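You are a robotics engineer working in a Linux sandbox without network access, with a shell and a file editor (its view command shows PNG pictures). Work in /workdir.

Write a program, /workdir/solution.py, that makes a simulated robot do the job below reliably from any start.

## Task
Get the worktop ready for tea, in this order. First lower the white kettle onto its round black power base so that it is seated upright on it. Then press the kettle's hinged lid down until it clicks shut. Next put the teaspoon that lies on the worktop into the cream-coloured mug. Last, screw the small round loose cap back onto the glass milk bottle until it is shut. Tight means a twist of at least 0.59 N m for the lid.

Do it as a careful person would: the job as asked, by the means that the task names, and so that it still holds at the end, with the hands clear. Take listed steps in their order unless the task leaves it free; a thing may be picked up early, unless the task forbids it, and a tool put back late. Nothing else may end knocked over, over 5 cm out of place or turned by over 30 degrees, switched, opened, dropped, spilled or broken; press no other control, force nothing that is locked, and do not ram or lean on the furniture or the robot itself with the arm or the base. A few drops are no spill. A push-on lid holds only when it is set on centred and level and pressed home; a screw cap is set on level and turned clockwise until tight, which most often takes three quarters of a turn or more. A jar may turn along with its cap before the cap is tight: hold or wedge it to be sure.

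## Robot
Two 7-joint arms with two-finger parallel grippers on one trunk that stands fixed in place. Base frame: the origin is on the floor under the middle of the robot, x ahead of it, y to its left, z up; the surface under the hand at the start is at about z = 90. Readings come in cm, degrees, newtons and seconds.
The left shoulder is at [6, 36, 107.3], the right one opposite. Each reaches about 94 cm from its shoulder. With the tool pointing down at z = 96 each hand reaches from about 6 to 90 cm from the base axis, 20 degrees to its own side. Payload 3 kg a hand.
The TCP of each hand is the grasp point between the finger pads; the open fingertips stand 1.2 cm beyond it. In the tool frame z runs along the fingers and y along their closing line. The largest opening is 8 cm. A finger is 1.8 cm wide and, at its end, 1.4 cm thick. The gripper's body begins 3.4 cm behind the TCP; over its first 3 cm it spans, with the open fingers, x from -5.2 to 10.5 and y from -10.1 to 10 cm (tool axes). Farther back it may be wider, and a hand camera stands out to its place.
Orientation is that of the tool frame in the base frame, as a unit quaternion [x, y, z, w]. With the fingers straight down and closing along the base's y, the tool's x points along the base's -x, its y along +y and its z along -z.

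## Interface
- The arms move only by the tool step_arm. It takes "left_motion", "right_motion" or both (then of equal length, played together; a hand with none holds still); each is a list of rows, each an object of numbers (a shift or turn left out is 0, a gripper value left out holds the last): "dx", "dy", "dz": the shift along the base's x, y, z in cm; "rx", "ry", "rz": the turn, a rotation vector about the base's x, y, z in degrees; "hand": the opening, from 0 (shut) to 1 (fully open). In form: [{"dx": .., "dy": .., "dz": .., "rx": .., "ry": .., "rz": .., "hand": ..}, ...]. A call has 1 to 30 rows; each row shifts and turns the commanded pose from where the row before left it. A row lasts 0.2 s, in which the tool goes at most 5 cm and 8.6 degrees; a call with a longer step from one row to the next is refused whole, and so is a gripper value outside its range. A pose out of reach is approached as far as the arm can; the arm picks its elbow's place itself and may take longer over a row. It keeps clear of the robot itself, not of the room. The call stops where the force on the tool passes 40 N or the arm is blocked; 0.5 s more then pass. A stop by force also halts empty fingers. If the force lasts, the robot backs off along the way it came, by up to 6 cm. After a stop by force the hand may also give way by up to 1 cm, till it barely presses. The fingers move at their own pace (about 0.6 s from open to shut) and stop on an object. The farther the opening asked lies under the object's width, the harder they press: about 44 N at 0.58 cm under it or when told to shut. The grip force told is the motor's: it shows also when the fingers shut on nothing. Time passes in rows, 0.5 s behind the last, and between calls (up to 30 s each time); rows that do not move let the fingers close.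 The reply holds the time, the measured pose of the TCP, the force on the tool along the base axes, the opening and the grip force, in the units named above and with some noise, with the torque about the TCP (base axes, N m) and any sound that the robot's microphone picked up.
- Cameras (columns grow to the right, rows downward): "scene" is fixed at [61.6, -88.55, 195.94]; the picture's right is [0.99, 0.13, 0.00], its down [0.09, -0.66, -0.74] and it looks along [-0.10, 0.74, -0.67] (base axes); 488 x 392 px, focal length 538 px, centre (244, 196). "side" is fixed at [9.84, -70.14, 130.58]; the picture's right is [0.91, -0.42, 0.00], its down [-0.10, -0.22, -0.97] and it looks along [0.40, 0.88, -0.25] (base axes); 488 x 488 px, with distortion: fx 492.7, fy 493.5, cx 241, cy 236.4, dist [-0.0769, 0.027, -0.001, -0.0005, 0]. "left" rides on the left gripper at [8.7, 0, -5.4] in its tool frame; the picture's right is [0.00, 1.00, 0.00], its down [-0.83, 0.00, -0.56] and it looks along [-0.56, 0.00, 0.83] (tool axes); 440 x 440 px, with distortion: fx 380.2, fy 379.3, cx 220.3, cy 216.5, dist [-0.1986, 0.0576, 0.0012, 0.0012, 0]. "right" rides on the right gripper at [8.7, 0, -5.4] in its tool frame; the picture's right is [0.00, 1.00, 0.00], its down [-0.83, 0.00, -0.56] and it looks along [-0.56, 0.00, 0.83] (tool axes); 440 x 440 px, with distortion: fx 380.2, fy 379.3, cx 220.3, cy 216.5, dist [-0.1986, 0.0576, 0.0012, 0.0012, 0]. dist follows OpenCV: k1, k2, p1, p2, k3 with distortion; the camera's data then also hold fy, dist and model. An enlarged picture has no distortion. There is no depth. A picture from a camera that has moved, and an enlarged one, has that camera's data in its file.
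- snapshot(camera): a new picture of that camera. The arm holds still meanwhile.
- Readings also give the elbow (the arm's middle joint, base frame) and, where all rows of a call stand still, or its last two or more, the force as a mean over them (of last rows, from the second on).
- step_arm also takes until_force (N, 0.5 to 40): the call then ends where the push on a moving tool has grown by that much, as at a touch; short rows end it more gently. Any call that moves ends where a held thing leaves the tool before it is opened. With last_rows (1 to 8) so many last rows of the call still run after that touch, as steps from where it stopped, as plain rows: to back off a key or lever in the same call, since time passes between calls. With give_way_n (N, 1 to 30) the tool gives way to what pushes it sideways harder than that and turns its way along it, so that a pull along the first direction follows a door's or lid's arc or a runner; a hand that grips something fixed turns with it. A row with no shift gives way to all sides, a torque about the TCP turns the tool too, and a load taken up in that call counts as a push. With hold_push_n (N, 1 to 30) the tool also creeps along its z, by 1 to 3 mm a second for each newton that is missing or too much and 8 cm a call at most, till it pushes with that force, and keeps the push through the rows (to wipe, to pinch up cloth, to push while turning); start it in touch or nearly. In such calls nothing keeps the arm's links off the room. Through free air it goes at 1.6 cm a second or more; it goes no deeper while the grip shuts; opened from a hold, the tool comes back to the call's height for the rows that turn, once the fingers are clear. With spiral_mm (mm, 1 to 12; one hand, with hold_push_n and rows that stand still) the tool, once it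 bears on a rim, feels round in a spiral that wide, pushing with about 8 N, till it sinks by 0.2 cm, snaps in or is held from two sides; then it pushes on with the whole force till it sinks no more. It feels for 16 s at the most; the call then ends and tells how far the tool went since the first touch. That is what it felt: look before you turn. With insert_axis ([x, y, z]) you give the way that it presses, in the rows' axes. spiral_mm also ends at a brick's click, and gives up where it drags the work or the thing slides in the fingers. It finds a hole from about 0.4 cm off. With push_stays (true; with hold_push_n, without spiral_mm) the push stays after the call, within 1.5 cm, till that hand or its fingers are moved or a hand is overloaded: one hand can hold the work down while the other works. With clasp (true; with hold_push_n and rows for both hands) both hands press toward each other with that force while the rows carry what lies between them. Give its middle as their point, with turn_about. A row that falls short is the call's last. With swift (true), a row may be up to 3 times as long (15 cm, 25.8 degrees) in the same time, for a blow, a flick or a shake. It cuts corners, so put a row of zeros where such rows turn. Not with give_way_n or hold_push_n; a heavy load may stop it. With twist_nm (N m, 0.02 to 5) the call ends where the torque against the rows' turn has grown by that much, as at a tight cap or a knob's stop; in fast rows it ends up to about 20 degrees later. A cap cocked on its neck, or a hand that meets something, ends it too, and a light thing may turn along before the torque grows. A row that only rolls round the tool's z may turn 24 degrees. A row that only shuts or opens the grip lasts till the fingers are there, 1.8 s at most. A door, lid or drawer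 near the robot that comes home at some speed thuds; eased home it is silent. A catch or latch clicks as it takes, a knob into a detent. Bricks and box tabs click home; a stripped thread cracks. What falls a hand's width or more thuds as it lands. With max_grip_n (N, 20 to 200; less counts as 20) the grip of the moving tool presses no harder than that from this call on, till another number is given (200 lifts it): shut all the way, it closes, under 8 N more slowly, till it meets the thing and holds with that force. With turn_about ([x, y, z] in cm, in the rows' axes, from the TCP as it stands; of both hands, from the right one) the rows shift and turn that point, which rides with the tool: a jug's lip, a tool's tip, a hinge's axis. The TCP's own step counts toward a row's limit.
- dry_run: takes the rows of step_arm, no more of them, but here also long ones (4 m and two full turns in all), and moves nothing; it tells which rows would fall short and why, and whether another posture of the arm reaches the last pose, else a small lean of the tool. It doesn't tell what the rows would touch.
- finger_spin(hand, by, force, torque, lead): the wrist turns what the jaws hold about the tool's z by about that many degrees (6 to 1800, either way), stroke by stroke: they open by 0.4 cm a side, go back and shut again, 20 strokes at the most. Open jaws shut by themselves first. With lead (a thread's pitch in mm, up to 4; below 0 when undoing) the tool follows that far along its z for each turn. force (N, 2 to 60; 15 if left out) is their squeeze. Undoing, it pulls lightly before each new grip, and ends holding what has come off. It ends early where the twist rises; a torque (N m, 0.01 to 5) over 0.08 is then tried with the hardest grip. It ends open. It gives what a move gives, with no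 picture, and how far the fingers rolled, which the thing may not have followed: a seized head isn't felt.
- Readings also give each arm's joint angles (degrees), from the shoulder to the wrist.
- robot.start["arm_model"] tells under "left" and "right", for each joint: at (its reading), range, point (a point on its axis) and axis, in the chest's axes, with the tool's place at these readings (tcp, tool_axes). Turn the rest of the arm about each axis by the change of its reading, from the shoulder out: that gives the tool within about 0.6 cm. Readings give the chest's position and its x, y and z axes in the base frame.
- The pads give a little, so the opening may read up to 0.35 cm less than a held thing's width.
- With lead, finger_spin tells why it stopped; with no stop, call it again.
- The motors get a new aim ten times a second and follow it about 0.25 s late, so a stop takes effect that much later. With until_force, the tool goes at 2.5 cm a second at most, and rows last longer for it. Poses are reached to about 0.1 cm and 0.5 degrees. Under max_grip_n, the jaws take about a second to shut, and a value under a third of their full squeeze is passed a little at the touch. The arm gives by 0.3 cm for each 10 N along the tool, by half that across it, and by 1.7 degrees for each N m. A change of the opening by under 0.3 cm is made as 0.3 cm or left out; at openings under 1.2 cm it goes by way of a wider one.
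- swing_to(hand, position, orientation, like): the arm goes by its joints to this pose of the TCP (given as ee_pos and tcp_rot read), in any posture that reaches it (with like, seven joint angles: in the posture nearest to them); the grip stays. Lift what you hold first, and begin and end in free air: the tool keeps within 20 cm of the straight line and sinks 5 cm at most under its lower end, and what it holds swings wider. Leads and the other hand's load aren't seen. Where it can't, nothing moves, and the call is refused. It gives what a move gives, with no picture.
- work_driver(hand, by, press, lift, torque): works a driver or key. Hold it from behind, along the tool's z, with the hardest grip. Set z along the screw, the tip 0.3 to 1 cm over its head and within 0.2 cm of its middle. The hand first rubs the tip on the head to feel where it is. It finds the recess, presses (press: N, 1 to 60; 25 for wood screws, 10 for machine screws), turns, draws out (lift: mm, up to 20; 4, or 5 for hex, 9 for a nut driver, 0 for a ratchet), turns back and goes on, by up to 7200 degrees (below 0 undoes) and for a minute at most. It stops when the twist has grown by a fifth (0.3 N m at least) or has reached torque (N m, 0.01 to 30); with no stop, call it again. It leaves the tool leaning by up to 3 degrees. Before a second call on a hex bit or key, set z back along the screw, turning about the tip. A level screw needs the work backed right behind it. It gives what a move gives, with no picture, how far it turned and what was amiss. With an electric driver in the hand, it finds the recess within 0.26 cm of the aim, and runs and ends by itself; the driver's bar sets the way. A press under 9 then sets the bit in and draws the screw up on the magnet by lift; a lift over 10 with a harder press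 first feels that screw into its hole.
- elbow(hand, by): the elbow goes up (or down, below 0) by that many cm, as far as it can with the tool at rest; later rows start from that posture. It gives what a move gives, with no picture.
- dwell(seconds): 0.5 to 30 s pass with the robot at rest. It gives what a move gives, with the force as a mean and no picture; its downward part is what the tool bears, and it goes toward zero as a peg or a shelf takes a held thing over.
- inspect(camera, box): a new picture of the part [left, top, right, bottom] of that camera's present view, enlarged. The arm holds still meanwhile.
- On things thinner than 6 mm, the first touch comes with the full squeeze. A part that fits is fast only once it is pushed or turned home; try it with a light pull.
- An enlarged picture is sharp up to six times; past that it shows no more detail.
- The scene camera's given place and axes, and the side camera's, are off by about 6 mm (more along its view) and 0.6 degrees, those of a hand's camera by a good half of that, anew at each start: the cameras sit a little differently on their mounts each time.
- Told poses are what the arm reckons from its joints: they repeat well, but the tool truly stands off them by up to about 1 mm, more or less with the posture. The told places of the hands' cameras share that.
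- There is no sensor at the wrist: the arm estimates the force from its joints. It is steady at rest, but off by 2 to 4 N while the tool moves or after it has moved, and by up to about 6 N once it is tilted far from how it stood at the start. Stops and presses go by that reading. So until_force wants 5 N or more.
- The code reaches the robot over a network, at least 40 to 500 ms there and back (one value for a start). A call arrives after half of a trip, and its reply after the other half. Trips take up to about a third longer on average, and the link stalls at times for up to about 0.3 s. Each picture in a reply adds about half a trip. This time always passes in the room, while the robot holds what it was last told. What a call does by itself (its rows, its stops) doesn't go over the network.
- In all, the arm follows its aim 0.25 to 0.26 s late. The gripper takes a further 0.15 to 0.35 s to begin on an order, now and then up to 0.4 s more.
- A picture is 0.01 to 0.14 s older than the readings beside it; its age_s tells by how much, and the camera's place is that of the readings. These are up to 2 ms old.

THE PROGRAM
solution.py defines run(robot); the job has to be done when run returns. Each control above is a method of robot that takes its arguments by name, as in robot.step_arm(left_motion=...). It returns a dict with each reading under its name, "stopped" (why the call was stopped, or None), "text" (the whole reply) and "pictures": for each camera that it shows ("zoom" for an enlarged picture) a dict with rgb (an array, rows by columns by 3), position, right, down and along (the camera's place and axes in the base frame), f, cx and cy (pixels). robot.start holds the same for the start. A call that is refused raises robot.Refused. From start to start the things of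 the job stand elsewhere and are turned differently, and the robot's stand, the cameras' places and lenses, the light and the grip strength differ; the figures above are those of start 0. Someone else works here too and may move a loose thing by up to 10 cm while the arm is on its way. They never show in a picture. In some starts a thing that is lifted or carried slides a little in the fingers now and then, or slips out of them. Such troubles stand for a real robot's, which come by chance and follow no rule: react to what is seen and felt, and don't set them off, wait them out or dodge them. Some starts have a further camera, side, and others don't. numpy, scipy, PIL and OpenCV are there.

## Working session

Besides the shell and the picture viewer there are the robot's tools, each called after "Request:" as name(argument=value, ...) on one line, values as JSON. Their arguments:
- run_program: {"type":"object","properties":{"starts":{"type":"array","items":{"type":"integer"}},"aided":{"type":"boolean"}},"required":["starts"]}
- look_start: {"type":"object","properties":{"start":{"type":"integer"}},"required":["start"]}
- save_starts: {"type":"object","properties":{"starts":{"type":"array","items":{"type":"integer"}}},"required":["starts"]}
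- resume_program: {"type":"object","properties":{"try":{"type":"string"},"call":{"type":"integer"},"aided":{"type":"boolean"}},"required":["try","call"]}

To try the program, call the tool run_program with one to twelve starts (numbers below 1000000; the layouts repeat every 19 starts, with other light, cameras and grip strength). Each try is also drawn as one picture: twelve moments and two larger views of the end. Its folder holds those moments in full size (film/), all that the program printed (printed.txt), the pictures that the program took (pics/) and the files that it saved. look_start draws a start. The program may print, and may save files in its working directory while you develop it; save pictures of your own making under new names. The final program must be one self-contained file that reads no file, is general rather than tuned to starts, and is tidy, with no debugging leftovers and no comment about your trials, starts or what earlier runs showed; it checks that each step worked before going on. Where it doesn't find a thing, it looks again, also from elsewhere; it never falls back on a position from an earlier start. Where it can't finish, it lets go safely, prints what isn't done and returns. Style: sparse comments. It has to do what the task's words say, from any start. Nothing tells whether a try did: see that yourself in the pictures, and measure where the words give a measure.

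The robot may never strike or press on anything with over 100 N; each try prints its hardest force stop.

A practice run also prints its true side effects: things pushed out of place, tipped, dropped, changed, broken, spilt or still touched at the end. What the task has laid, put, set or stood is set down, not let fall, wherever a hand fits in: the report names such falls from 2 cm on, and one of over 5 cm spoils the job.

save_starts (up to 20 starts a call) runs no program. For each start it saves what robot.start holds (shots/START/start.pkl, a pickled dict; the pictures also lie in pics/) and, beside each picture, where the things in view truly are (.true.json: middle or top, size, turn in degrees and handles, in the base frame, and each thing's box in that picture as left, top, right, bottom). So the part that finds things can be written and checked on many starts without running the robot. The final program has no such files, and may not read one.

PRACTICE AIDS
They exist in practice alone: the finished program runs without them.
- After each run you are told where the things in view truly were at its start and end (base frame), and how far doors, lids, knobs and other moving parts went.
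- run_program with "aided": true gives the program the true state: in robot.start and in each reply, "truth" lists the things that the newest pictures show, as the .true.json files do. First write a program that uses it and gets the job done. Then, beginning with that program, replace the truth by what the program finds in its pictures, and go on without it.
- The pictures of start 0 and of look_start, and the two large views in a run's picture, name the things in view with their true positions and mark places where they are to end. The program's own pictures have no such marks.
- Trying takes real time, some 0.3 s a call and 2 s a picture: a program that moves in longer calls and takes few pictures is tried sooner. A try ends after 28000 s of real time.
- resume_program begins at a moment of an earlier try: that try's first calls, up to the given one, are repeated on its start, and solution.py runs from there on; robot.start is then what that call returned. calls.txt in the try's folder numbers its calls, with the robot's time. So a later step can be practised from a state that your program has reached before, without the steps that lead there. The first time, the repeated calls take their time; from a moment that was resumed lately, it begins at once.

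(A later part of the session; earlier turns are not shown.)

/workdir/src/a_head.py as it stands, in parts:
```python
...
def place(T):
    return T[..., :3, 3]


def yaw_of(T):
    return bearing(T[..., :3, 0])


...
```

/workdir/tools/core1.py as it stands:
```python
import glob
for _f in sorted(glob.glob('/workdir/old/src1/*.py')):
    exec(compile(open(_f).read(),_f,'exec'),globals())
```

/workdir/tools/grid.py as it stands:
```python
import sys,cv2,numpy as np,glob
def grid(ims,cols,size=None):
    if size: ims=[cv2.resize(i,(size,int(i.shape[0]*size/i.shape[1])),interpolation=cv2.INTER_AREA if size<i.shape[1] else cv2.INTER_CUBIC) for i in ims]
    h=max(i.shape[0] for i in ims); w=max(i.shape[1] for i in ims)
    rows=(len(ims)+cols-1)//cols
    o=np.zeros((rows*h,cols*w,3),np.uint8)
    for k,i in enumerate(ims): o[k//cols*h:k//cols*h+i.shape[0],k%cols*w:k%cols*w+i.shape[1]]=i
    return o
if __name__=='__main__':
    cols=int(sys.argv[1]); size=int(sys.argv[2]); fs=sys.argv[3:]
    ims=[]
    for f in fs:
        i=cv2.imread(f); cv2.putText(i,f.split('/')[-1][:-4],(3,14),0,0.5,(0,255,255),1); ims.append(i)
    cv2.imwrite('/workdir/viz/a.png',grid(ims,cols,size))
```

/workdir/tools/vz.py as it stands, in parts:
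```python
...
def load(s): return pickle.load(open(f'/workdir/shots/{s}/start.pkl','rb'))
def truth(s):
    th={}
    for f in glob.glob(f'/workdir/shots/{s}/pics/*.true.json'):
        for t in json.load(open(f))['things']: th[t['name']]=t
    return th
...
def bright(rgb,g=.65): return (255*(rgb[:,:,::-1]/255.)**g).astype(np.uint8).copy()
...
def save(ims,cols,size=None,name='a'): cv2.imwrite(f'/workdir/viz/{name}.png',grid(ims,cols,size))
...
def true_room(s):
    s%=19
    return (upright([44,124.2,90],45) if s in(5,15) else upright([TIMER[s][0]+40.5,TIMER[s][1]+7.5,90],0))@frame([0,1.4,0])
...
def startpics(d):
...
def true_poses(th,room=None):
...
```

```bash
cd /workdir; cat src/f_find.py old/c_rig.py tools/core.py tools/vz.py /tmp/t1.py
```

```text
# ---------------------------------------------------------------- finding things

def alignment(picture, poses, points, tangents, width):
    """Sum of how well the picture's edges run along curves set at the poses, and the count of points in view."""
    across, along, seen = picture.edges(apply(poses, points), tangents @ np.swapaxes(poses[..., :3, :3], -1, -2), width)
    return (((across - 3 * along) / (across + 3 * along + 0.012 ** 2)).clip(-0.3) * seen).sum(-1), seen.sum(-1)


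def in_sight(points, eye, placed, depth=0.5):
    """Which points are not hidden from the eye by the solids."""
    steps = np.minimum(np.r_[1:10:1.0, 10:45:1.8][:, None, None], norm(eye - points)[:, None])
    return distance_to(placed, points + steps * unit(eye - points)).min(0) > -depth


def traced(picture, outline, pose, placed):
    points, tangents = outline.trace(apply(inv(pose), picture.eye))
    shown = in_sight(apply(pose, points), picture.eye, placed) if placed else slice(None)
    return points[shown], tangents[shown]


def settle(pictures, outline, pose, placed, reach, arm=0.0):
    """Slides an outline over its level until it fits; with a lever arm it may turn as well."""
    for step in reach / 2.0 ** np.arange(1, 6):
        offsets = lattice(step, step, arm and np.degrees(step / arm))
        trials, score = pose @ upright(level(offsets), offsets[:, 2]), np.zeros(len(offsets))
        for picture in pictures:
            total, seen = picture.strength(trials, *traced(picture, outline, pose, placed),
                                           step * picture.scale(place(pose)))
            score += total / (seen + 5) * seen.mean()
        pose = trials[np.argmax(score - 1e-6 * norm(offsets))]
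    return pose


def find_room(pictures):
    """The room's frame, from the worktop's front edge, the dark strip at its back and the left wall's foot."""
    angles, backs = np.meshgrid(np.arange(-70, 70.1, 1.0), np.arange(80, 150, 0.7))
    poses = upright(TOP * UP, angles.ravel()) @ frame(xyz(backs.ravel(), 0, 0))
    y = np.arange(-50, 50, 3.0)
    score = 0
    for picture in pictures:
        score += 0.6 * alignment(picture, poses, xyz(-DEPTH - 0.3, y, 0), np.tile(LEFT, (len(y), 1)), 2.2)[0]
        (top, a), (strip, _), (wall, b) = (picture.colours(apply(poses, xyz(x, y, z)))
                                           for x, z in ((-2.5, 0), (-0.3, 0.4), (0, 2.8)))
        score += 3 * (np.clip((np.minimum(top, wall) - strip)[..., 0] / 0.5 - 0.6, 0, 1) * a * b).sum(-1)
    poses = poses[np.argmax(score)] @ frame(xyz(0, np.arange(45, 110, 0.4), 0))
    corner = stroke([(-DEPTH, 0, 0), (0, 0, 0), (0, 0, 40)], 2.0)
    score = sum(alignment(picture, poses, corner[:, :3], corner[:, 3:6], 1.4)[0] for picture in pictures)
    return poses[np.argmax(score)]


def worktop_tone(picture, room):
    tones, seen = picture.colours(apply(room, lattice(3, 5, 0, count=11) + [-37, -56, 0]))
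    tones = tones[seen > 0.9]
    if len(tones) < 6:
        return np.median(picture.tones, (0, 1))
    return np.median(tones[tones[:, 0] >= np.percentile(tones[:, 0], 30)], 0)


def tinted(pictures, tint, poses, room):
    """The share of a tint's points that show it, for each pose."""
    total, count = 0, 0
    for picture in pictures:
        tones, seen = picture.colours(apply(poses, tint.points))
        excess = (tones - worktop_tone(picture, room)) @ np.array(tint.weights, float) / tint.least
        total, count = total + (np.clip(excess - 0.5, 0, 1) * seen).sum(-1), count + seen.sum(-1)
    return total / (count + 2)


def candidates(chart, kind, count):
    """Poses at which the kind's key curve fits the chart best."""
    field, _, views = chart.section(float(kind.key[:, 2].mean().round(1)))
    flat = kind.tint is None
    best, best_yaw = np.full(views.shape, -1.0), np.zeros(views.shape)
    half = int(norm(kind.key[:, :2]).max() * chart.density) + 3
    for yaw in np.arange(0, 360, 4 if flat else 360):
        cells = np.round(kind.key[:, :3] @ turn(UP, yaw).T * chart.density).astype(int) + half
        double = -heading(2 * (bearing(kind.key[:, 3:6]) + yaw))
        kernel = np.zeros((2 * half + 1, 2 * half + 1, 3), np.float32)
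        np.add.at(kernel, (cells[:, 1], cells[:, 0]), level(double, 1) / len(cells))
        maps = [cv2.filter2D(image, -1, blur(kernel[..., k], 0.8), borderType=cv2.BORDER_CONSTANT)
                for k, image in enumerate((field[..., 0], field[..., 1], views))]
        score = (maps[0] + maps[1]) / (maps[2] + 0.6)
        best_yaw[score > best] = yaw
        best = np.maximum(best, score)
    rows, columns = np.nonzero((best == ndimage.maximum_filter(best, 9)) & (best > 0.03))
    order = np.argsort(-best[rows, columns])[:count]
    cells = rows[order], columns[order]
    return chart.pose @ upright(xyz(chart.x[cells], chart.y[cells], 0), best_yaw[cells]), best[cells]


def best_turn(pictures, kind, pose, room):
    poses = pose @ upright((0, 0, 0), np.arange(0, 360, 5.0))
    score = np.zeros(len(poses))
    for picture, (k, trial) in itertools.product(pictures, enumerate(poses)):
        edges = traced(picture, kind.outline, trial, [(trial, kind.solid)])
        total, seen = alignment(picture, trial, *edges, 0.3 * picture.scale(place(pose)))
        score[k] += total - 0.25 * seen
    return poses[np.argmax(score + 60 * len(pictures) * tinted(pictures, kind.tint, poses, room))]


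def likeness(pictures, kind, pose, room, others):
    """How surely the pictures show a thing of this kind at the pose, up to 1."""
    total, count = 0, 0
    for picture in pictures:
        edges = traced(picture, kind.outline, pose, others + [(pose, kind.solid)])
        fit, seen = alignment(picture, pose, *edges, 0.08 * picture.scale(place(pose)))
        total, count = total + fit, count + seen
    colour = 1 if kind.tint is None else min(1, 0.3 + tinted(pictures, kind.tint, pose, room))
    return colour * total / (count + 0.3 * len(kind.key))


def fit(pictures, kind, pose, others, reach):
    return settle(pictures, kind.outline, pose, others + [(pose, kind.solid)], reach, 7.0 * kind.turns)


def find(chart, kind, room, others):
    """The likeliest pose of a kind of thing on the chart, and its likeness."""
    poses, scores = candidates(chart, kind, 30)
    if not len(poses):
        return None, 0.0
    if kind.tint is not None and not kind.turns:
        scores = scores * (0.2 + tinted(chart.pictures, kind.tint, poses, room))
    found = []
    for pose in poses[np.argsort(-scores)[:4]]:
        if kind.turns and kind.tint is not None:
            pose = best_turn(chart.pictures, kind, pose, room)
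        pose = fit(chart.pictures, kind, pose, others, 0.8)
        found.append((pose, likeness(chart.pictures, kind, pose, room, others)))
    return max(found, key=lambda pair: pair[1])

# ---------------------------------------------------------------- the robot

class Rig:
    """The robot's controls, in poses and postures."""

    def __init__(self, robot):
        self.robot, self.read = robot, dict(robot.start)
        chest = np.array(robot.start["chest position"])
        self.arms = {hand: Arm(robot.start["arm_model"][hand], chest, hand == "left") for hand in HANDS}

    def call(self, name, **arguments):
        try:
            reply = getattr(self.robot, name)(**arguments)
        except self.robot.Refused as refusal:
            raise Trouble(f"{name} was refused: {refusal}") from refusal
        self.read.update(reply)
        return reply

    def pose(self, hand):
        return frame(self.read[hand + "_ee_pos"], Rotation.from_quat(self.read[hand + "_tcp_rot"]).as_matrix())

    def joints(self, hand):
        return np.array(self.read[hand + "_joint angles"], float)

    def opening(self, hand):
        return self.read[hand + "_gripper_width"]

    def force(self, hand, seconds=0.6):
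        return np.array(self.call("dwell", seconds=seconds)[hand + "_mean force"])

    def rows(self, hand, rows, **options):
        return self.call("step_arm", **{hand + "_motion": rows}, **options)

    def grip(self, hand, opening, limit=200):
        self.rows(hand, [{"hand": float(np.clip(opening / 8, 0, 1))}, {}, {}], max_grip_n=limit)
        return self.opening(hand)

    def glide(self, hand, poses, **options):
        """Takes the tool through the poses, one a row; gives the last reply."""
        rows = []
        for a, b in zip([self.pose(hand)] + poses, poses):
            for c, d in itertools.pairwise([a] + between(a, b, 4.8, 8.3)):
                change = np.r_[d[:3, 3] - c[:3, 3], turn_between(c[:3, :3], d[:3, :3])]
                rows.append(dict(zip(("dx", "dy", "dz", "rx", "ry", "rz"), map(float, change))))
        for part in np.array_split(np.arange(len(rows)), -(-len(rows) // 30)):
            reply = self.rows(hand, [rows[i] for i in part], **options)
            if reply["stopped"]:
                break
        return reply

    def line(self, hand, goal, step=2.5, angle=6.0, **options):
        return self.glide(hand, between(self.pose(hand), goal, step, angle), **options)

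    def swing(self, hand, q):
        goal = self.arms[hand].pose(q)
        return self.call("swing_to", hand=hand, position=goal[:3, 3].tolist(), like=[float(a) for a in q],
                         orientation=Rotation.from_matrix(goal[:3, :3]).as_quat().tolist())

    def travel(self, hand, path):
        """Follows a joint path in swings that each keep near their straight line."""
        arm = self.arms[hand]
        for a, b in itertools.pairwise(path):
            for n in itertools.count(int(np.abs(b - a).max() // 100) + 1):
                q = np.linspace(a, b, 8 * n + 1)
                tips = (arm.links(q)[:, 6] @ arm.tcp)[:, :3, 3]
                parts = [tips[8 * k:8 * k + 9] for k in range(n)]
                if all(norm(p - np.linspace(p[0], p[-1], 9)).max() < 9
                       and p[:, 2].min() > min(p[0, 2], p[-1, 2]) - 3 for p in parts):
                    break
            for stop in q[8::8]:
                reply = self.swing(hand, stop)
                if reply["stopped"] or np.abs(self.joints(hand) - stop).max() > 15:
                    raise Trouble(f"the {hand} arm left its way: {reply['stopped']}")

import glob
for _f in sorted(glob.glob('/workdir/src/*.py')):
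    exec(compile(open(_f).read(),_f,'exec'),globals())
import sys; sys.path.insert(0,'/workdir/tools')
from core import *
from grid import grid
import pickle,json,glob,time
np.set_printoptions(precision=2,suppress=True,linewidth=200)
def load(s): return pickle.load(open(f'/workdir/shots/{s}/start.pkl','rb'))
def truth(s):
    th={}
    for f in glob.glob(f'/workdir/shots/{s}/pics/*.true.json'):
        for t in json.load(open(f))['things']: th[t['name']]=t
    return th
def raw(path):
    p=json.load(open(path[:-4]+'.json')); p['rgb']=cv2.imread(path)[:,:,::-1].copy(); return p
def bright(rgb,g=.65): return (255*(rgb[:,:,::-1]/255.)**g).astype(np.uint8).copy()
def overlay(rgb,pix,k=2,col=(0,255,0),im=None):
    if im is None: im=cv2.resize(bright(rgb),None,fx=k,fy=k,interpolation=cv2.INTER_CUBIC)
    for u in pix.reshape(-1,2): cv2.circle(im,tuple(((u+.5)*k*16-8).astype(int).tolist()),8,col,-1,cv2.LINE_AA,4)
    return im
def save(ims,cols,size=None,name='a'): cv2.imwrite(f'/workdir/viz/{name}.png',grid(ims,cols,size))
TIMER={0:(69,48),1:(69,53),2:(64,58),3:(69,53),4:(64,48),6:(69,48),7:(74,48),8:(69,53),9:(69,53),10:(69,48),11:(74,48),12:(74,53),13:(74,48),14:(69,53),16:(64,48),17:(64,48),18:(69,53)}
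def true_room(s):
    s%=19
    return (upright([44,124.2,90],45) if s in(5,15) else upright([TIMER[s][0]+40.5,TIMER[s][1]+7.5,90],0))@frame([0,1.4,0])
def tool(d,h): return frame(d[h+'_ee_pos'],Rotation.from_quat(d[h+'_tcp_rot']).as_matrix())
def startpics(d):
    out=[]
    for h in HANDS:
        data=d['pictures'][h]; T=tool(d,h); m=true_mount(data,inv(T)@camera_pose(data),8); p=Picture(data,T@m); p.rgb=data['rgb']
        for s in(-1,1): p.blank(apply(T,(FINGER_HULL+[0,4,0])*[1,s,1]))
        out.append(p)
    for c in('scene','side'):
        if c in d['pictures']: data=d['pictures'][c]; p=Picture(data,camera_pose(data)); p.rgb=data['rgb']; out.append(p)
    return out
def plane(p,F,axes,ur,vr,ppc,step=2,at=(0,0,0)):
    U,V=np.meshgrid(np.arange(ur[0],ur[1],1/ppc),np.arange(vr[1],vr[0],-1/ppc))
    P=np.zeros(U.shape+(3,))+at; P[...,axes[0]]=U; P[...,axes[1]]=V
    m=p.pixels(apply(F,P)).astype(np.float32); im=bright(cv2.remap(p.rgb,m,None,cv2.INTER_CUBIC)); o=im.copy()
    for a in np.arange(np.ceil(ur[0]/step)*step,ur[1]+.01,step):
        x=int(round((a-ur[0])*ppc)); cv2.line(o,(x,0),(x,o.shape[0]),(0,255,255),1); cv2.putText(im,'%g'%a,(x+1,10),0,0.35,(255,255,0),1)
    for a in np.arange(np.ceil(vr[0]/step)*step,vr[1]+.01,step):
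        y=int(round((vr[1]-a)*ppc)); cv2.line(o,(0,y),(o.shape[1],y),(0,255,255),1); cv2.putText(im,'%g'%a,(0,y-1),0,0.35,(255,255,0),1)
    return cv2.addWeighted(im,0.82,o,0.18,0)

NAMES={'kettle':'kettle','base':'kettle base','mug':'mug','spoon':'teaspoon','bottle':'glass milk bottle','cap':'lid','timer':'kitchen timer'}
def true_poses(th,room=None):
    out={}
    for n,k in NAMES.items():
        if k not in th: continue
        t=th[k]; c=np.array(t.get('centre',t.get('top')),float); y=t.get('yaw',0)
        c[2]=t['foot_top_z'][0] if 'foot_top_z' in t else c[2]-1.7
        out[n]=upright(c-{'kettle':3.1,'mug':1.9}.get(n,0)*heading(y),y)
    if room is not None:
        out.setdefault('cap',room@frame([-54.5,-73.9,0])); out.setdefault('timer',room@frame([-40.5,-8.9,0])); out['basin']=room@frame([-28,-93.2,0])
    return out
import sys; sys.path.insert(0,'/workdir/tools')
from vz import *
for s in range(20):
    d=load(s); t0=time.time(); P=startpics(d); R=find_room(P); E0=inv(true_room(s))@R; R=settle(P[:2],ROOM_EDGES,R,[],2.4,60); E=inv(true_room(s))@R
    print(s,'room',place(E0)[:2],yaw_of(E0).round(1),place(E)[:2],yaw_of(E).round(1),end=' ')
    tp=true_poses(truth(s),true_room(s)); ch=Chart(P[:2],R,(-DEPTH-8,6),(-120,6),4)
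    print('%.1f'%(time.time()-t0))
    for n,k in KINDS.items():
        t0=time.time(); pose,q=find(ch,k,R,[])
        e=norm(place(pose)-place(tp[n])) if pose is not None else 99
        print('   %s %.2f e%.2f y%.0f%s'%(n,q,e,wrap(yaw_of(pose)-yaw_of(tp[n]))*k.turns,' XXX' if e>2 else ''),end=' |')
    print()
```

```bash
cd /workdir; cat solution.py exp/lib.py; ls runs; cat tools/summ.py; cat shots/0/pics/*scene.true.json | head -c 3500; ls shots/0/pics
```

```text
import sys; sys.path.insert(0,'/workdir/exp')
from lib import *
def run(robot):
    b=B(robot,*corner(7)); h='left'
    th={t['name']:t for t in robot.start['truth']}
    ax,kc,oc=cyls(th); K=frame(ax,turn(UP,th['kettle']['yaw']))
    def lid():
        b.zoom('side',ax+22*UP,16); return (b.thing('kettle lid') or {}).get('now'), (b.thing('kettle') or {}).get('centre')
    b.grip(h,0)
    sp=b.space(h,kc+oc,opening=0)
    P=lambda x,z: K@tool_pose([x,0,z],180,20,0)
    q=b.plan(h,[P(12,29.5),P(2,29.5),P(1,24.5)],sp,b.space(h,oc,opening=0)); b.go(h,q,sp); b.snap(h); print(lid())
    for x in (8,7,6,5,4,3,2):
        b.line(h,P(x,29.5),0.5); b.show(h,'push %g'%x); print(lid())
    b.line(h,P(0,28),1); b.snap(h); b.force(h); b.show(h,'over')
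    for i in range(3):
        b.line(h,P(0,20),0.3,until_force=6); b.show(h,'press'); print(lid()); b.force(h); b.show(h,'press')
    b.line(h,P(0,32)); print(lid()); b.snap(h)
    # spoon
    h='right'; s=th['teaspoon']; S=frame([*s['centre'][:2],90],turn(UP,s['yaw'])); m=np.array([*oc[0][:2],90])
    g=tool_pose([-3,0,1.6],0,30,0); G=S@g
    sp=b.space(h,kc+oc,opening=3); sp2=b.space(h,kc+oc,opening=3,fingers=False)
    b.grip(h,3)
    for roll in (0,180):
        G=S@tool_pose([-3.5,0,1.6],0,25,roll)
        try: q=b.plan(h,[shifted(G,10*UP),G],sp,sp2); break
        except AssertionError: pass
    b.go(h,q,sp); b.snap(h); b.line(h,shifted(G,1*UP)); b.snap(h)
    b.line(h,shifted(G,-1*UP),0.15,until_force=5); b.show(h,'table'); b.line(h,shifted(b.pose(h),0.15*UP)); b.force(h); b.show(h,'table')
    b.grip(h,0,20); b.show(h,'grip'); b.snap(h); print(b.thing('teaspoon'))
    g=np.linalg.inv(S)@b.pose(h)
    b.line(h,shifted(b.pose(h),18*UP)); b.snap(h); print(b.thing('teaspoon')); b.show(h,'up')
    tip=frame([-7,0,-1.0])
    E=frame(m+[0,0,0.9],turn(UP,s['yaw'])@turn([0,1,0],75))@tip@g
    E=shifted(E,1.6*heading(s['yaw']))
    b.line(h,shifted(E,12*UP)); b.snap(h); print(b.thing('teaspoon')); b.show(h,'over')
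    b.line(h,shifted(E,1*UP),1); b.snap(h); print(b.thing('teaspoon')); b.show(h,'in')
    b.line(h,shifted(E,-1*UP),0.15,until_force=5); b.snap(h); print(b.thing('teaspoon')); b.show(h,'down'); b.zoom('side',m+6*UP,12)
    b.grip(h,3); b.snap(h); print(b.thing('teaspoon')); b.line(h,shifted(b.pose(h),10*UP));  b.snap(h); print(b.thing('teaspoon')); b.zoom('side',m+6*UP,12)
import sys,time; sys.path.insert(0,'/workdir/tools')
from core1 import *
from cam import Cam
np.set_printoptions(precision=2,suppress=True,linewidth=200)
BOXES=[[(0,50),(-300,50),(0,300)],[(-300,50),(0,50),(0,300)],[(-73,0),(-300,0),(0,90)],[(-33,0),(-140,-54),(142,300)],[(-29,0),(-140,-54),(140,300)],[(-38,0),(-140,-85),(146,300)],[(-21,0),(-60,0),(148,300)],[(-10,0),(-60,0),(131,300)],
       [(-49,0),(-130,-72),(90,105)],[(-46,-23),(-50,-31),(90,92)],[(-21,0),(-75,-44),(90,106)],[(-45,-37),(-12,-4),(90,96)]]
class B(Rig):
    def __init__(s,robot,corner,ang=0):
        Rig.__init__(s,robot); s.room=frame([*corner,0],turn(UP,ang)); s.t0=time.time()
    def call(s,name,**k):
        r=Rig.call(s,name,**k); s.last=r
        if r['stopped']: print('  STOPPED',name,r['stopped'])
        return r
    def show(s,h,tag=''):
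        r=s.last
        extra={k:v for k,v in r.items() if not k.startswith(('left_','right_','chest','truth','pictures','text','left joints','right joints','stop','hardest')) and k not in('t',)}
        print(tag,'t',r.get('t'),'(%.0f)'%(time.time()-s.t0),'p',s.pose(h)[:3,3],'F',r.get(h+'_mean force',r.get(h+'_force')),'T',r.get(h+'_wrist_torque'),'w',r.get(h+'_gripper_width'),'ff',r.get(h+'_finger_force'),'q',np.round(s.joints(h)).astype(int).tolist(),extra or '')
    def snap(s,c): return Cam(s.call('snapshot',camera=c)['pictures'][c])
    def zoom(s,c,P,rad,cam=None):
        if cam is None: cam=Cam(s.robot.start['pictures'][c]) if c in('side','scene') and c in s.robot.start['pictures'] else s.snap(c)
        u=cam.project(P); w=rad*cam.fx/np.linalg.norm(P-cam.pos)
        H,W=cam.rgb.shape[:2]; w=min(w,H/2-1); u=np.clip(u,w,[W-w,H-w])
        return Cam(s.call('inspect',camera=c,box=[int(u[0]-w),int(u[1]-w),int(u[0]+w),int(u[1]+w)])['pictures']['zoom'])
    def thing(s,n):
        for t in s.read['truth']:
            if t['name']==n: return t
    def space(s,h,cyl=(),**k):
        o=HANDS[1-HANDS.index(h)]
        c,r=s.arms[o].balls(s.joints(o)[None],np.vstack([HAND_BALLS,finger_balls(8)]))
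        return Space(s.arms[h],Obstacles(s.room,BOXES,list(cyl)+[(-13,0,7,0,165)],np.c_[c[0],r+2]),**k)
    def plan(s,h,poses,sp,sp2=None):
        A=s.arms[h]; q=A.postures(poses[0],s.joints(h),100)
        tr,g=A.follow(q,through(poses,3,8) if len(poses)>1 else poses)
        c=np.minimum(sp.clearance(q),(sp2 or sp).clearance(tr).min(1)); sl=A.slack(tr).min(1)
        sc=np.minimum(c,4)+np.minimum(sl,20)*.15-norm(q-s.joints(h))*.005-100*~g
        i=np.argmax(sc); print('plan',len(q),g.sum(),c[i],sl[i],q[i].round()); assert g[i] and c[i]>-0.5
        return q[i]
    def go(s,h,q,sp):
        p=sp.route(s.joints(h),q); s.travel(h,p); print('route',len(p),'err',np.abs(s.joints(h)-q).max())
TIMER={0:(69,48),1:(69,53),2:(64,58),3:(69,53),4:(64,48),6:(69,48),7:(74,48),8:(69,53),9:(69,53),10:(69,48),11:(74,48),12:(74,53),13:(74,48),14:(69,53),16:(64,48),17:(64,48),18:(69,53)}
def corner(s):
    s%=19
    return ((44,124.2),45) if s in(5,15) else ((TIMER[s][0]+40.5,TIMER[s][1]+7.5),0)
def cyls(th):
    k=th['kettle']; d=heading(k['yaw']); ax=np.array([*k['centre'][:2],90])-3.1*d
    m=th['mug']; mc=np.array(m['centre'])-1.9*heading(m['yaw']); b=th['glass milk bottle']['centre']
    kc=[(*ax[:2],7.8,90,98),(*ax[:2],7.0,98,110),(*(ax+12.6*d)[:2],1.5,93,109)]+[(*(ax+5.8*d+s*np.cross(UP,d))[:2],2,110,121) for s in(-4,0,4)]
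    return ax,kc,[(*mc[:2],4,90,99.5),(*(mc+5.5*heading(m['yaw']))[:2],2.2,92,99),(*b[:2],3.6,90,102),(*b[:2],2.4,102,109)]
002_start0
003_start2
004_start7
005_start9
006_start17
007_start0
008_start4
009_start4
010_start4
011_start4
012_start18
013_start18
014_start18
015_start7
import json,pickle,glob,numpy as np
for s in range(20):
    d=pickle.load(open(f'shots/{s}/start.pkl','rb'))
    th={}
    for f in glob.glob(f'shots/{s}/pics/*.true.json'):
        for t in json.load(open(f))['things']: th[t['name']]=t
    print('==',s,list(d['pictures']),d['left_ee_pos'],d['right_ee_pos'],d['chest position'],np.round(d['pictures']['scene']['position']))
    for n,t in th.items():
        print('   ',n,{k:v for k,v in t.items() if k not in('name','box','moves','shut_open','tilt')})
{"time_s": 0.0, "things": [{"name": "kettle", "centre": [48.3, 34.6, 99.8], "size": [21.9, 15.6, 19.6], "yaw": 114.0, "tilt": 0, "foot_top_z": [90.0, 109.6], "handles": [[44.6, 43.1, 101.3]], "box": [233, 118, 287, 204]}, {"name": "kettle base", "top": [85.2, 36.8, 91.7], "size": [2.0, 2.0], "yaw": 149.0}, {"name": "kettle lid", "centre": [47.4, 36.5, 115.6], "handles": [[46.6, 38.5, 117.6]], "moves": "turns", "axis": [-0.92, -0.4, 0.0], "pivot": [47.1, 37.3, 109.9], "now": 81.8, "shut_open": [0.0, 82.0], "box": [235, 87, 277, 121]}, {"name": "teaspoon", "centre": [44.7, -17.2, 90.7], "size": [14.0, 2.9, 1.4], "yaw": -94.0, "tilt": 0, "foot_top_z": [90.0, 91.4], "handles": [[44.8, -15.3, 90.7]], "box": [202, 297, 223, 346]}, {"name": "mug", "centre": [41.9, 8.4, 94.7], "size": [11.6, 7.8, 9.5], "yaw": -83.0, "tilt": 0, "foot_top_z": [90.0, 99.5], "handles": [[42.6, 3.1, 95.5]], "box": [205, 200, 236, 246]}, {"name": "glass milk bottle", "centre": [71.6, 1.5, 99.4], "size": [7.2, 7.2, 18.8], "yaw": 88.0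, "tilt": 0, "foot_top_z": [90.0, 108.8], "box": [318, 214, 352, 283]}, {"name": "crockery cupboard light button", "centre": [83.4, -3.0, 140.6], "handles": [[83.4, -3.0, 140.4]], "moves": "slides", "axis": [0.0, 0.0, 1.0], "now": -0.0, "shut_open": [0.0, 0.2]}]}000_left.json
000_left.png
000_left.true.json
000_right.json
000_right.png
000_right.true.json
000_scene.json
000_scene.png
000_scene.true.json
000_side.json
000_side.png
000_side.true.json
```

View /workdir/start0/pics/000_scene.png

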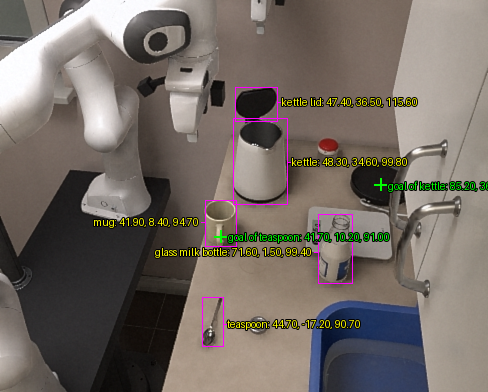

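```bash
cd /workdir; cat > /tmp/v.py <<'E'
import sys; sys.path.insert(0,'/workdir/tools')
from vz import *
ims=[]
for s in (0,7,18):
    d=load(s); P=startpics(d)
    for p in P[:3]: ims.append(cv2.resize(bright(p.rgb),(500,500 if p.rgb.shape[0]==440 else 402)))
ims=[np.pad(i,((0,500-i.shape[0]),(0,0),(0,0))) for i in ims]
save(ims,3)
E
python3 /tmp/v.py
```

```text
(no output)
```

View /workdir/viz/a.png

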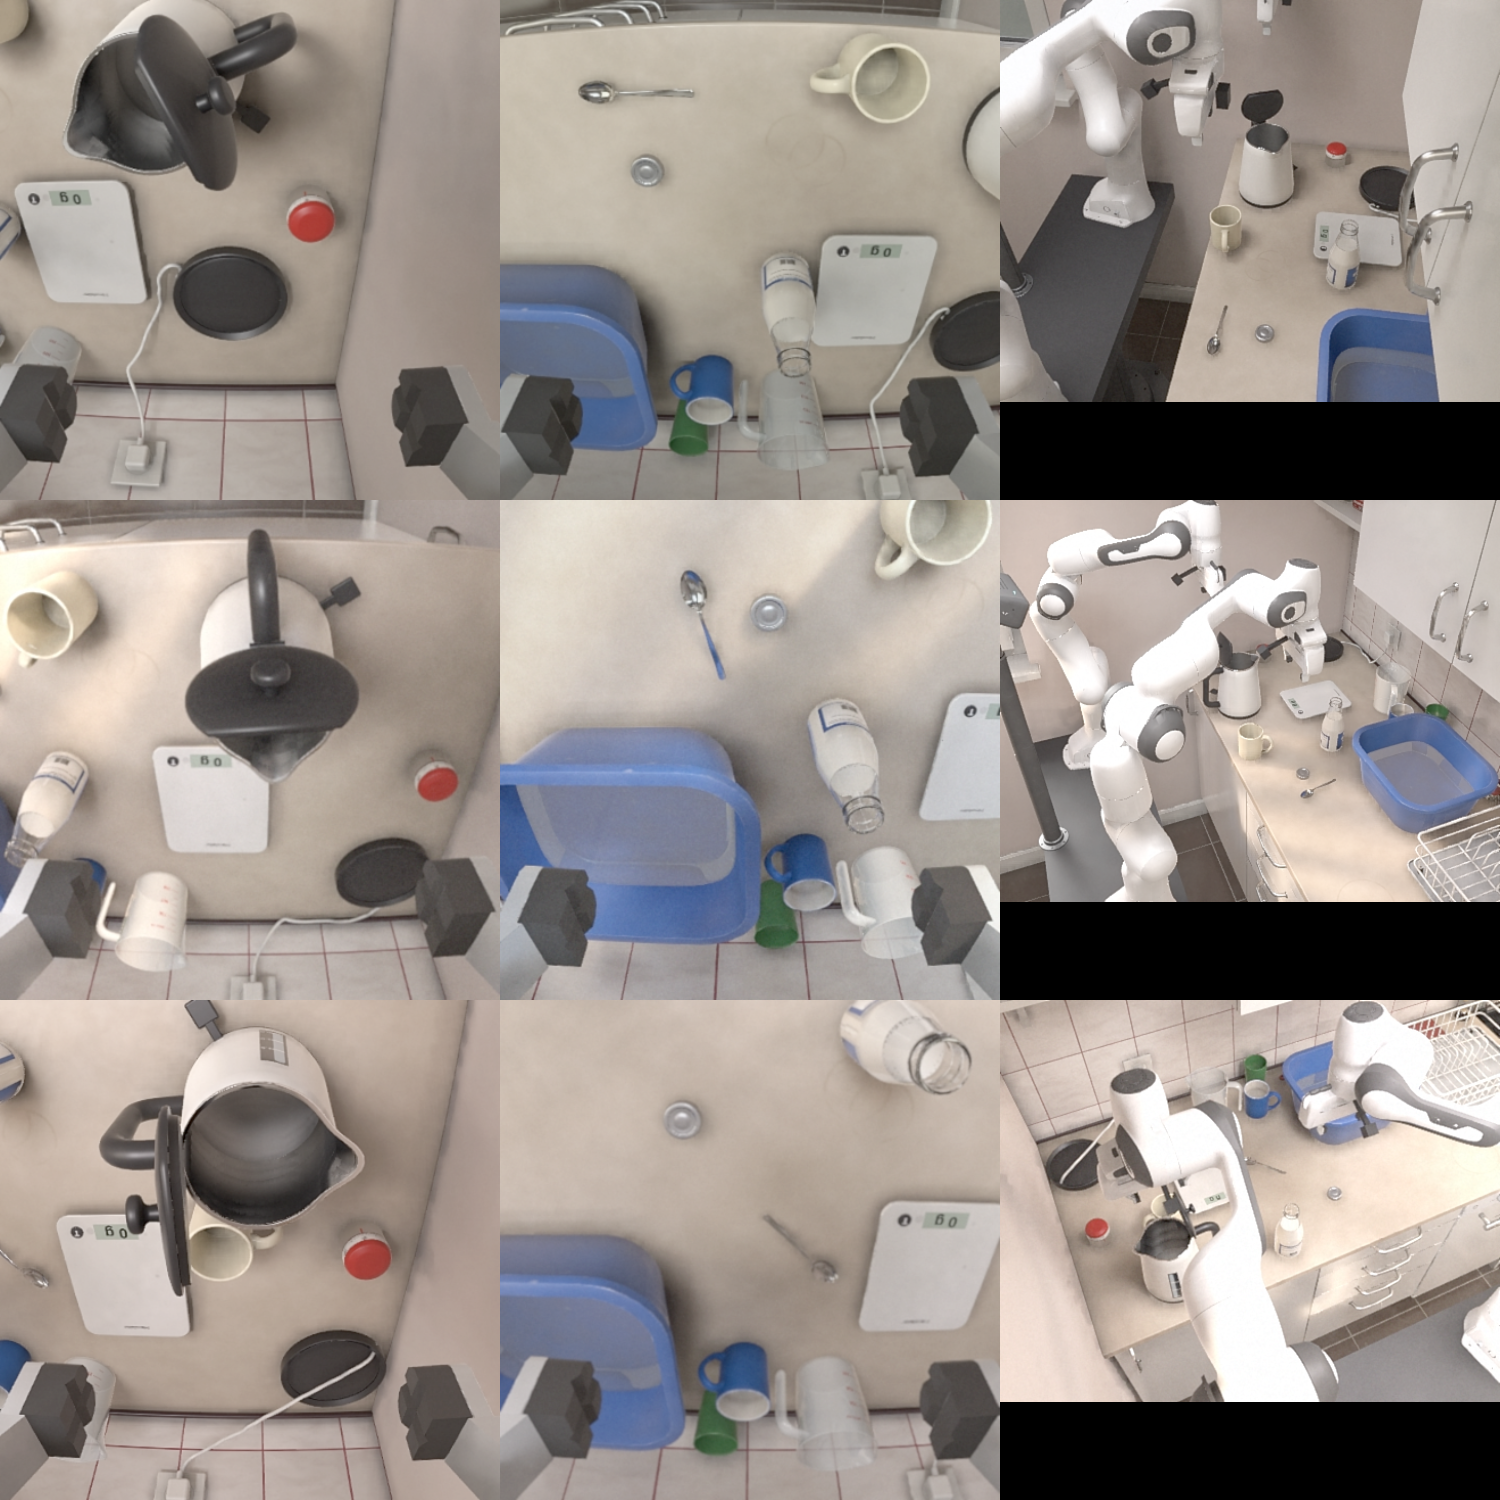

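```bash
cd /workdir; cat > /tmp/lay.py <<'E'
import sys; sys.path.insert(0,'/workdir/tools')
from vz import *
for s in range(20):
    R=true_room(s); th=truth(s); tp=true_poses(th,R); d=load(s)
    print('%2d'%s,'corner',place(R)[:2],end=' ')
    for n in ('kettle','base','mug','spoon','bottle','cap'):
        if n in tp:
            T=inv(R)@tp[n]; print('%s(%5.1f,%5.1f,%4.0f)'%(n[:3],*place(T)[:2],yaw_of(T)),end=' ')
    print('L',np.round(d['left_ee_pos']),'R',np.round(d['right_ee_pos']),np.round(d['chest position']), 'side' in d['pictures'], np.round(d['pictures']['scene']['position']))
E
python3 /tmp/lay.py; cat runs/015_start7/printed.txt | head -50; ls runs/015_start7
```

```text
 0 corner [109.5  56.9] ket(-59.9,-25.1, 114) bas(-24.3,-20.1, 149) mug(-67.8,-46.6, -83) spo(-64.8,-74.1, -94) bot(-37.9,-55.4,  88) cap(-54.5,-73.9,   0) L [ 48.  40. 138.] R [ 41.  -4. 137.] [  0.  -0. 107.] True [ 62. -89. 196.]
 1 corner [109.5  61.9] ket(-56.3,-33.2, 100) bas(-11.6,-12.8, -25) mug(-46.9,-59.0,-101) spo(-61.9,-86.4, 154) bot(-34.5,-64.7,-171) cap(-54.5,-73.9, -90) L [ 42.  33. 139.] R [ 48.  -5. 134.] [  0.   0. 107.] True [ 28. -98. 192.]
 2 corner [104.5  66.9] ket(-65.1,-34.1,   3) bas(-12.5, -9.9,-136) mug(-65.9,-48.8,-118) spo(-61.6,-64.9, -35) bot(-38.9,-60.7,  92) cap(-54.5,-73.9,   0) L [ 48.  48. 140.] R [ 41.   1. 134.] [ -0.   0. 107.] True [ 23.  22. 214.]
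 3 corner [109.5  61.9] ket(-58.1,-31.6,  82) bas(-19.1,-19.3, 175) mug(-53.5,-49.8, -90) spo(-67.5,-58.1, -53) bot(-36.3,-63.1, -54) cap(-54.5,-73.9, -90) L [ 45.  33. 139.] R [ 48.  -4. 133.] [  0.   0. 107.] True [   2. -112.  215.]
 4 corner [104.5  56.9] ket(-63.8,-26.4,  38) bas(-15.1,-20.7, -23) mug(-57.4,-50.7,  50) spo(-64.7,-65.0,-150) bot(-43.3,-61.4, -58) cap(-54.5,-73.9,   0) L [ 52.  37. 131.] R [ 48. -10. 136.] [  0.  -0. 107.] True [ 38. -70. 165.]
 5 corner [ 43.01 125.19] ket(-55.1,-16.1,  85) bas( -9.2,-29.0, -17) mug(-58.6,-58.5, 112) spo(-63.9,-83.3,  62) bot(-34.4,-59.3,  18) cap(-54.5,-73.9,  -0) L [  7.  67. 132.] R [ 33.   6. 133.] [ -0.   0. 107.] True [ 62.  -4. 191.]
 6 corner [109.5  56.9] ket(-63.6,-18.5, -27) bas(-14.6,-16.9, -73) mug(-55.7,-47.7,  -5) spo(-65.8,-66.9,-157) bot(-41.2,-58.8,-151) cap(-54.5,-73.9,   0) L [ 40.  37. 141.] R [ 41.  -3. 134.] [ -0.   0. 107.] True [ 47. -49. 191.]
 7 corner [114.5  56.9] ket(-60.7,-34.3,-176) bas(-15.6,-11.6, -55) mug(-66.1,-58.6, -38) spo(-52.7,-81.1,-166) bot(-39.9,-65.0,  72) cap(-54.5,-73.9, -90) L [ 44.  21. 137.] R [ 54. -19. 133.] [  0.   0. 107.] True [  -1. -125.  213.]
 8 corner [109.5  61.9] ket(-61.8,-26.7, 117) bas(-12.8,-15.8,-110) mug(-68.3,-53.8,  23) spo(-60.2,-84.9,  -1) bot(-37.0,-65.8, -94) cap(-54.5,-73.9,   0) L [ 46.  35. 132.] R [ 40.  -7. 137.] [  0.   0. 107.] True [ 56. -59. 188.]
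 9 corner [109.5  61.9] ket(-64.2,-10.6, -91) bas(-11.2,-17.4,-139) mug(-54.9,-53.2,  50) spo(-66.1,-56.2, -69) bot(-42.1,-63.2,  -1) cap(-54.5,-73.9,   0) L [ 43.  49. 131.] R [ 34.  -0. 140.] [  0.  -0. 107.] True [ -8.   4. 153.]
10 corner [109.5  56.9] ket(-58.2,-14.1,-165) bas(-11.1,-27.9,-109) mug(-56.4,-49.5, -16) spo(-68.3,-73.7,  80) bot(-56.1,-64.7,-179) cap(-54.5,-73.9, -90) L [ 42.  30. 134.] R [ 48.  -7. 133.] [  0.  -0. 107.] True [ 52.  24. 210.]
11 corner [114.5  56.9] ket(-61.2,-23.0, 112) bas(-16.3, -9.8,-145) mug(-52.9,-45.1, -74) spo(-64.4,-67.3, -97) bot(-32.3,-65.7,-117) cap(-54.5,-73.9,   0) L [ 48.  32. 134.] R [ 47. -12. 138.] [  0.   0. 107.] True [ -8.   2. 152.]
12 corner [114.5  61.9] ket(-58.8,-33.2,  76) bas(-18.7,-20.6, -33) mug(-42.5,-56.5, 175) spo(-59.3,-67.7,-173) bot(-35.6,-66.7, 162) cap(-54.5,-73.9, -90) L [ 41.  26. 141.] R [ 48.  -4. 132.] [ -0.   0. 107.] True [ 69. -60. 174.]
13 corner [114.5  56.9] ket(-63.6,-13.0, -62) bas(-21.9,-12.3, 120) mug(-54.4,-46.5,-114) spo(-65.7,-82.4, 142) bot(-31.7,-56.4, -81) cap(-54.5,-73.9,   0) L [ 42.  35. 133.] R [ 40.  -9. 140.] [ -0.   0. 107.] True [ 44. -44. 194.]
14 corner [109.5  61.9] ket(-63.9,-15.4,  70) bas(-15.7,-17.0, -11) mug(-53.4,-53.7,-178) spo(-51.9,-64.2,-152) bot(-35.4,-61.3, 130) cap(-54.5,-73.9,   0) L [ 50.  41. 139.] R [ 41.  -3. 139.] [  0.  -0. 107.] True [ 71.   9. 210.]
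15 corner [ 43.01 125.19] ket(-61.9,-16.6, -25) bas(-12.7,-18.3, 154) mug(-56.0,-51.7, 168) spo(-63.4,-66.2, 172) bot(-38.7,-67.1, 172) cap(-54.5,-73.9,  -0) L [  7.  67. 141.] R [ 33.   5. 141.] [ -0.   0. 107.] True [ 79. -22. 165.]
16 corner [104.5  56.9] ket(-62.4,-21.9,  43) bas(-20.8,-20.4, 176) mug(-63.0,-52.0,-152) spo(-62.1,-67.0,   4) bot(-38.6,-66.4,-168) cap(-54.5,-73.9,   0) L [ 43.  32. 134.] R [ 41.  -4. 137.] [ -0.   0. 107.] True [ 58. -11. 205.]
17 corner [104.5  56.9] ket(-64.2,-20.4,  -4) bas(-10.0,-15.5, 133) mug(-58.6,-52.2,  77) spo(-59.7,-64.3,  48) bot(-34.6,-61.5,-118) cap(-54.5,-73.9,   0) L [ 45.  32. 133.] R [ 41.  -6. 136.] [ -0.  -0. 107.] True [ -8.   3. 151.]
18 corner [109.5  61.9] ket(-59.8,-23.5, -90) bas(-14.1, -9.8,  37) mug(-44.4,-27.7,  97) spo(-37.2,-59.8,  45) bot(-64.4,-53.9,  86) cap(-54.5,-73.9, -90) L [ 46.  38. 134.] R [ 48.  -4. 131.] [ -0.   0. 107.] True [-17.  48. 221.]
19 corner [109.5  56.9] ket(-59.9,-25.1, 114) bas(-24.3,-20.1, 149) mug(-67.8,-46.6, -83) spo(-64.8,-74.1, -94) bot(-37.9,-55.4,  88) cap(-54.5,-73.9, -90) L [ 55.  42. 132.] R [ 48.  -9. 132.] [  0.   0. 107.] True [  29. -127.  208.]
plan 19 18 3.1374435286109605 32.07602424346794 [ 11. -44.  12. 145.  -0.  60.  25.]
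route 2 err 0.40097874631952024
(81.8, [50.7, 22.4, 99.8])
push 8 t 8.1 (13) p [ 45.82  22.04 119.6 ] F [-1.2, 0.3, 0.7] T [0.0, -0.13, -0.04] w 0.0 ff 35.4 q [9, -37, 11, 140, -2, 57, 24] 
(76.8, [50.7, 22.4, 99.8])
push 7 t 9.8 (17) p [ 46.77  22.09 119.62] F [-0.1, -0.6, 3.7] T [0.13, -0.15, 0.16] w 0.0 ff 34.7 q [9, -35, 10, 139, -2, 56, 23] 
(70.5, [50.7, 22.4, 99.8])
push 6 t 11.8 (21) p [ 47.86  22.2  119.17] F [-1.0, 0.7, 0.0] T [-0.11, -0.07, 0.0] w 0.0 ff 34.8 q [8, -33, 10, 138, -2, 56, 23] {'heard': 'click'}
(-0.0, [50.7, 22.4, 99.8])
push 5 t 13.7 (25) p [ 48.79  22.26 119.62] F [-0.2, 0.6, 0.1] T [0.04, 0.01, -0.06] w 0.0 ff 34.9 q [8, -32, 10, 136, -2, 56, 23] 
(-0.0, [50.7, 22.4, 99.8])
push 4 t 15.7 (28) p [ 49.79  22.36 119.48] F [-1.1, 0.7, 0.4] T [-0.13, -0.03, -0.03] w 0.0 ff 34.7 q [8, -30, 10, 135, -3, 55, 23] 
(-0.0, [50.7, 22.4, 99.8])
push 3 t 17.6 (31) p [ 50.8   22.47 119.49] F [-1.0, -0.9, -0.4] T [0.06, -0.04, 0.12] w 0.0 ff 34.6 q [8, -28, 10, 134, -3, 55, 23] 
(-0.0, [50.7, 22.4, 99.8])
push 2 t 19.3 (34) p [ 51.85  22.47 119.48] F [-1.6, -2.3, -2.1] T [0.23, -0.14, 0.13] w 0.0 ff 34.6 q [7, -26, 10, 132, -3, 54, 22] 
(-0.0, [50.7, 22.4, 99.8])
over t 23.2 (40) p [ 53.79  22.58 118.08] F [-1.52, -1.75, -1.36] T [0.25, -0.1, 0.1] w 0.0 ff 34.7 q [7, -23, 10, 132, -4, 52, 22] 
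  STOPPED step_arm stopped in row 16 (left hand): the force on the tool changed by as much as was asked; the commanded pose now lies on the row's line, as far along as the tool got
press t 27.4 (45) p [ 53.78  22.56 113.75] F [-0.4, -0.4, 0.4] T [0.12, -0.11, 0.11] w 0.0 ff 34.8 q [6, -21, 10, 137, -5, 45, 23] 
(-0.0, [50.7, 22.4, 99.8])
press t 29.3 (49) p [ 53.78  22.56 113.75] F [-0.37, -0.37, 0.03] T [0.12, -0.1, 0.12] w 0.0 ff 34.9 q [6, -21, 10, 137, -5, 45, 23] 
  STOPPED step_arm stopped in row 3 (left hand): the force on the tool changed by as much as was asked; the commanded pose now lies on the row's line, as far along as the tool got
press t 30.7 (52) p [ 53.78  22.56 113.75] F [-0.5, -0.7, 0.0] T [0.13, -0.14, -0.02] w 0.0 ff 35.2 q [6, -21, 10, 136, -5, 46, 23] 
(-0.0, [50.7, 22.4, 99.8])
press t 32.6 (55) p [ 53.78  22.55 113.75] F [-0.62, -0.63, -0.31] T [0.13, -0.14, 0.0] w 0.0 ff 35.2 q [6, -21, 10, 136, -5, 46, 23] 
  STOPPED step_arm stopped in row 3 (left hand): the force on the tool changed by as much as was asked; the commanded pose now lies on the row's line, as far along as the tool got
press t 34.0 (57) p [ 53.78  22.55 113.75] F [-0.4, -0.1, 0.1] T [0.01, -0.1, 0.02] w 0.0 ff 34.9 q [6, -21, 10, 136, -5, 46, 23] 
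(-0.0, [50.7, 22.4, 99.8])
press t 35.9 (60) p [ 53.78  22.55 113.75] F [-0.58, -0.15, -0.33] T [0.01, -0.1, 0.04] w 0.0 ff 34.7 q [6, -21, 10, 136, -5, 46, 23] 
(-0.0, [50.7, 22.4, 99.8])
plan 17 16 -7.815158994223879 38.033425376843496 [ -14.   34.   35.   82.  -16.   95. -171.]
plan 22 20 -7.815158994225229 64.28391669967993 [11. 29.  2. 83. -1. 93. -1.]
route 2 err 0.6009787463195213
  STOPPED step_arm stopped in row 15 (right hand): the force on the tool passed its limit at 40 N (the readings are from after the stop); the commanded pose is now the measured one
  STOPPED step_arm stopped in row 25 (right hand): the force on the tool changed by as much as was asked; the commanded pose now lies on the row's line, as far along as the tool got
table t 54.5 (87) p [ 64.96 -23.31  91.51] F [-0.3, -1.0, 0.8] T [-0.04, -0.12, 0.01] w 3.04 ff 0.2 q [8, 34, 5, 90, -3, 80, 1] 
table t 57.0 (90) p [ 64.95 -23.3   91.63] F [-0.16, -0.97, 0.2] T [-0.03, -0.08, -0.04] w 3.04 ff 0.1 q [8, 34, 5, 90, -3, 80, 1] 
grip t 59.8 (94) p [ 64.96 -23.29  91.62] F [-0.24, -1.46, -0.07] T [0.02, -0.01, -0.04] w 0.66 ff 36.5 q [8, 34, 5, 90, -3, 81, 0] 
{'name': 'teaspoon', 'centre': [61.8, -24.1, 90.7], 'size': [14.0, 2.9, 1.4], 'yaw': -166.0, 'tilt': 0, 'foot_top_z': [90.0, 91.4], 'handles': [[63.6, -23.6, 90.7]]}
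{'name': 'teaspoon', 'centre': [61.8, -24.1, 108.7], 'size': [14.0, 2.9, 1.4], 'yaw': -166.0, 'tilt': 0, 'foot_top_z': [108.0, 109.4], 'handles': [[63.7, -23.6, 108.7]]}
up t None (102) p [ 64.98 -23.31 109.61] F None T None w None ff None q [8, 27, 6, 74, -2, 103, 0] {'taken': ''}
{'name': 'teaspoon', 'centre': [48.9, -1.5, 109.6], 'size': [14.0, 2.9, 1.4], 'yaw': -165.0, 'tilt': 75, 'foot_top_z': [102.7, 116.6], 'handles': [[49.4, -1.3, 111.5]]}
over t None (111) p [ 48.79  -1.43 113.05] F None T None w None ff None q [-6, -21, 41, 143, -40, 9, 63] {'taken': ''}
{'name': 'teaspoon', 'centre': [48.9, -1.6, 98.6], 'size': [14.0, 2.9, 1.4], 'yaw': -168.0, 'tilt': 75, 'foot_top_z': [91.6, 105.5], 'handles': [[49.4, -1.4, 100.4]]}
in t None (119) p [ 48.83  -1.61 101.98] F None T None w None ff None q [-49, -33, 80, 146, -49, -13, 83] {'taken': ''}
  STOPPED step_arm stopped in row 11 (right hand): the force on the tool changed by as much as was asked; the commanded pose now lies on the row's line, as far along as the tool got
{'name': 'teaspoon', 'centre': [48.9, -1.5, 97.4], 'size': [14.0, 2.9, 1.4], 'yaw': -167.0, 'tilt': 75, 'foot_top_z': [90.5, 104.3], 'handles': [[49.5, -1.3, 99.2]]}
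down t None (125) p [ 48.93  -1.48 100.78] F None T None w None ff None q [-52, -35, 84, 146, -48, -16, 84] {'taken': ''}
{'name': 'teaspoon', 'centre': [50.1, -1.2, 96.8], 'size': [14.0, 2.9, 1.4], 'yaw': -169.0, 'tilt': 64, 'foot_top_z': [90.1, 103.5], 'handles': [[51.0, -1.0, 98.6]]}
calls.txt
film
film.png
pics
printed.txt
solution.py
```

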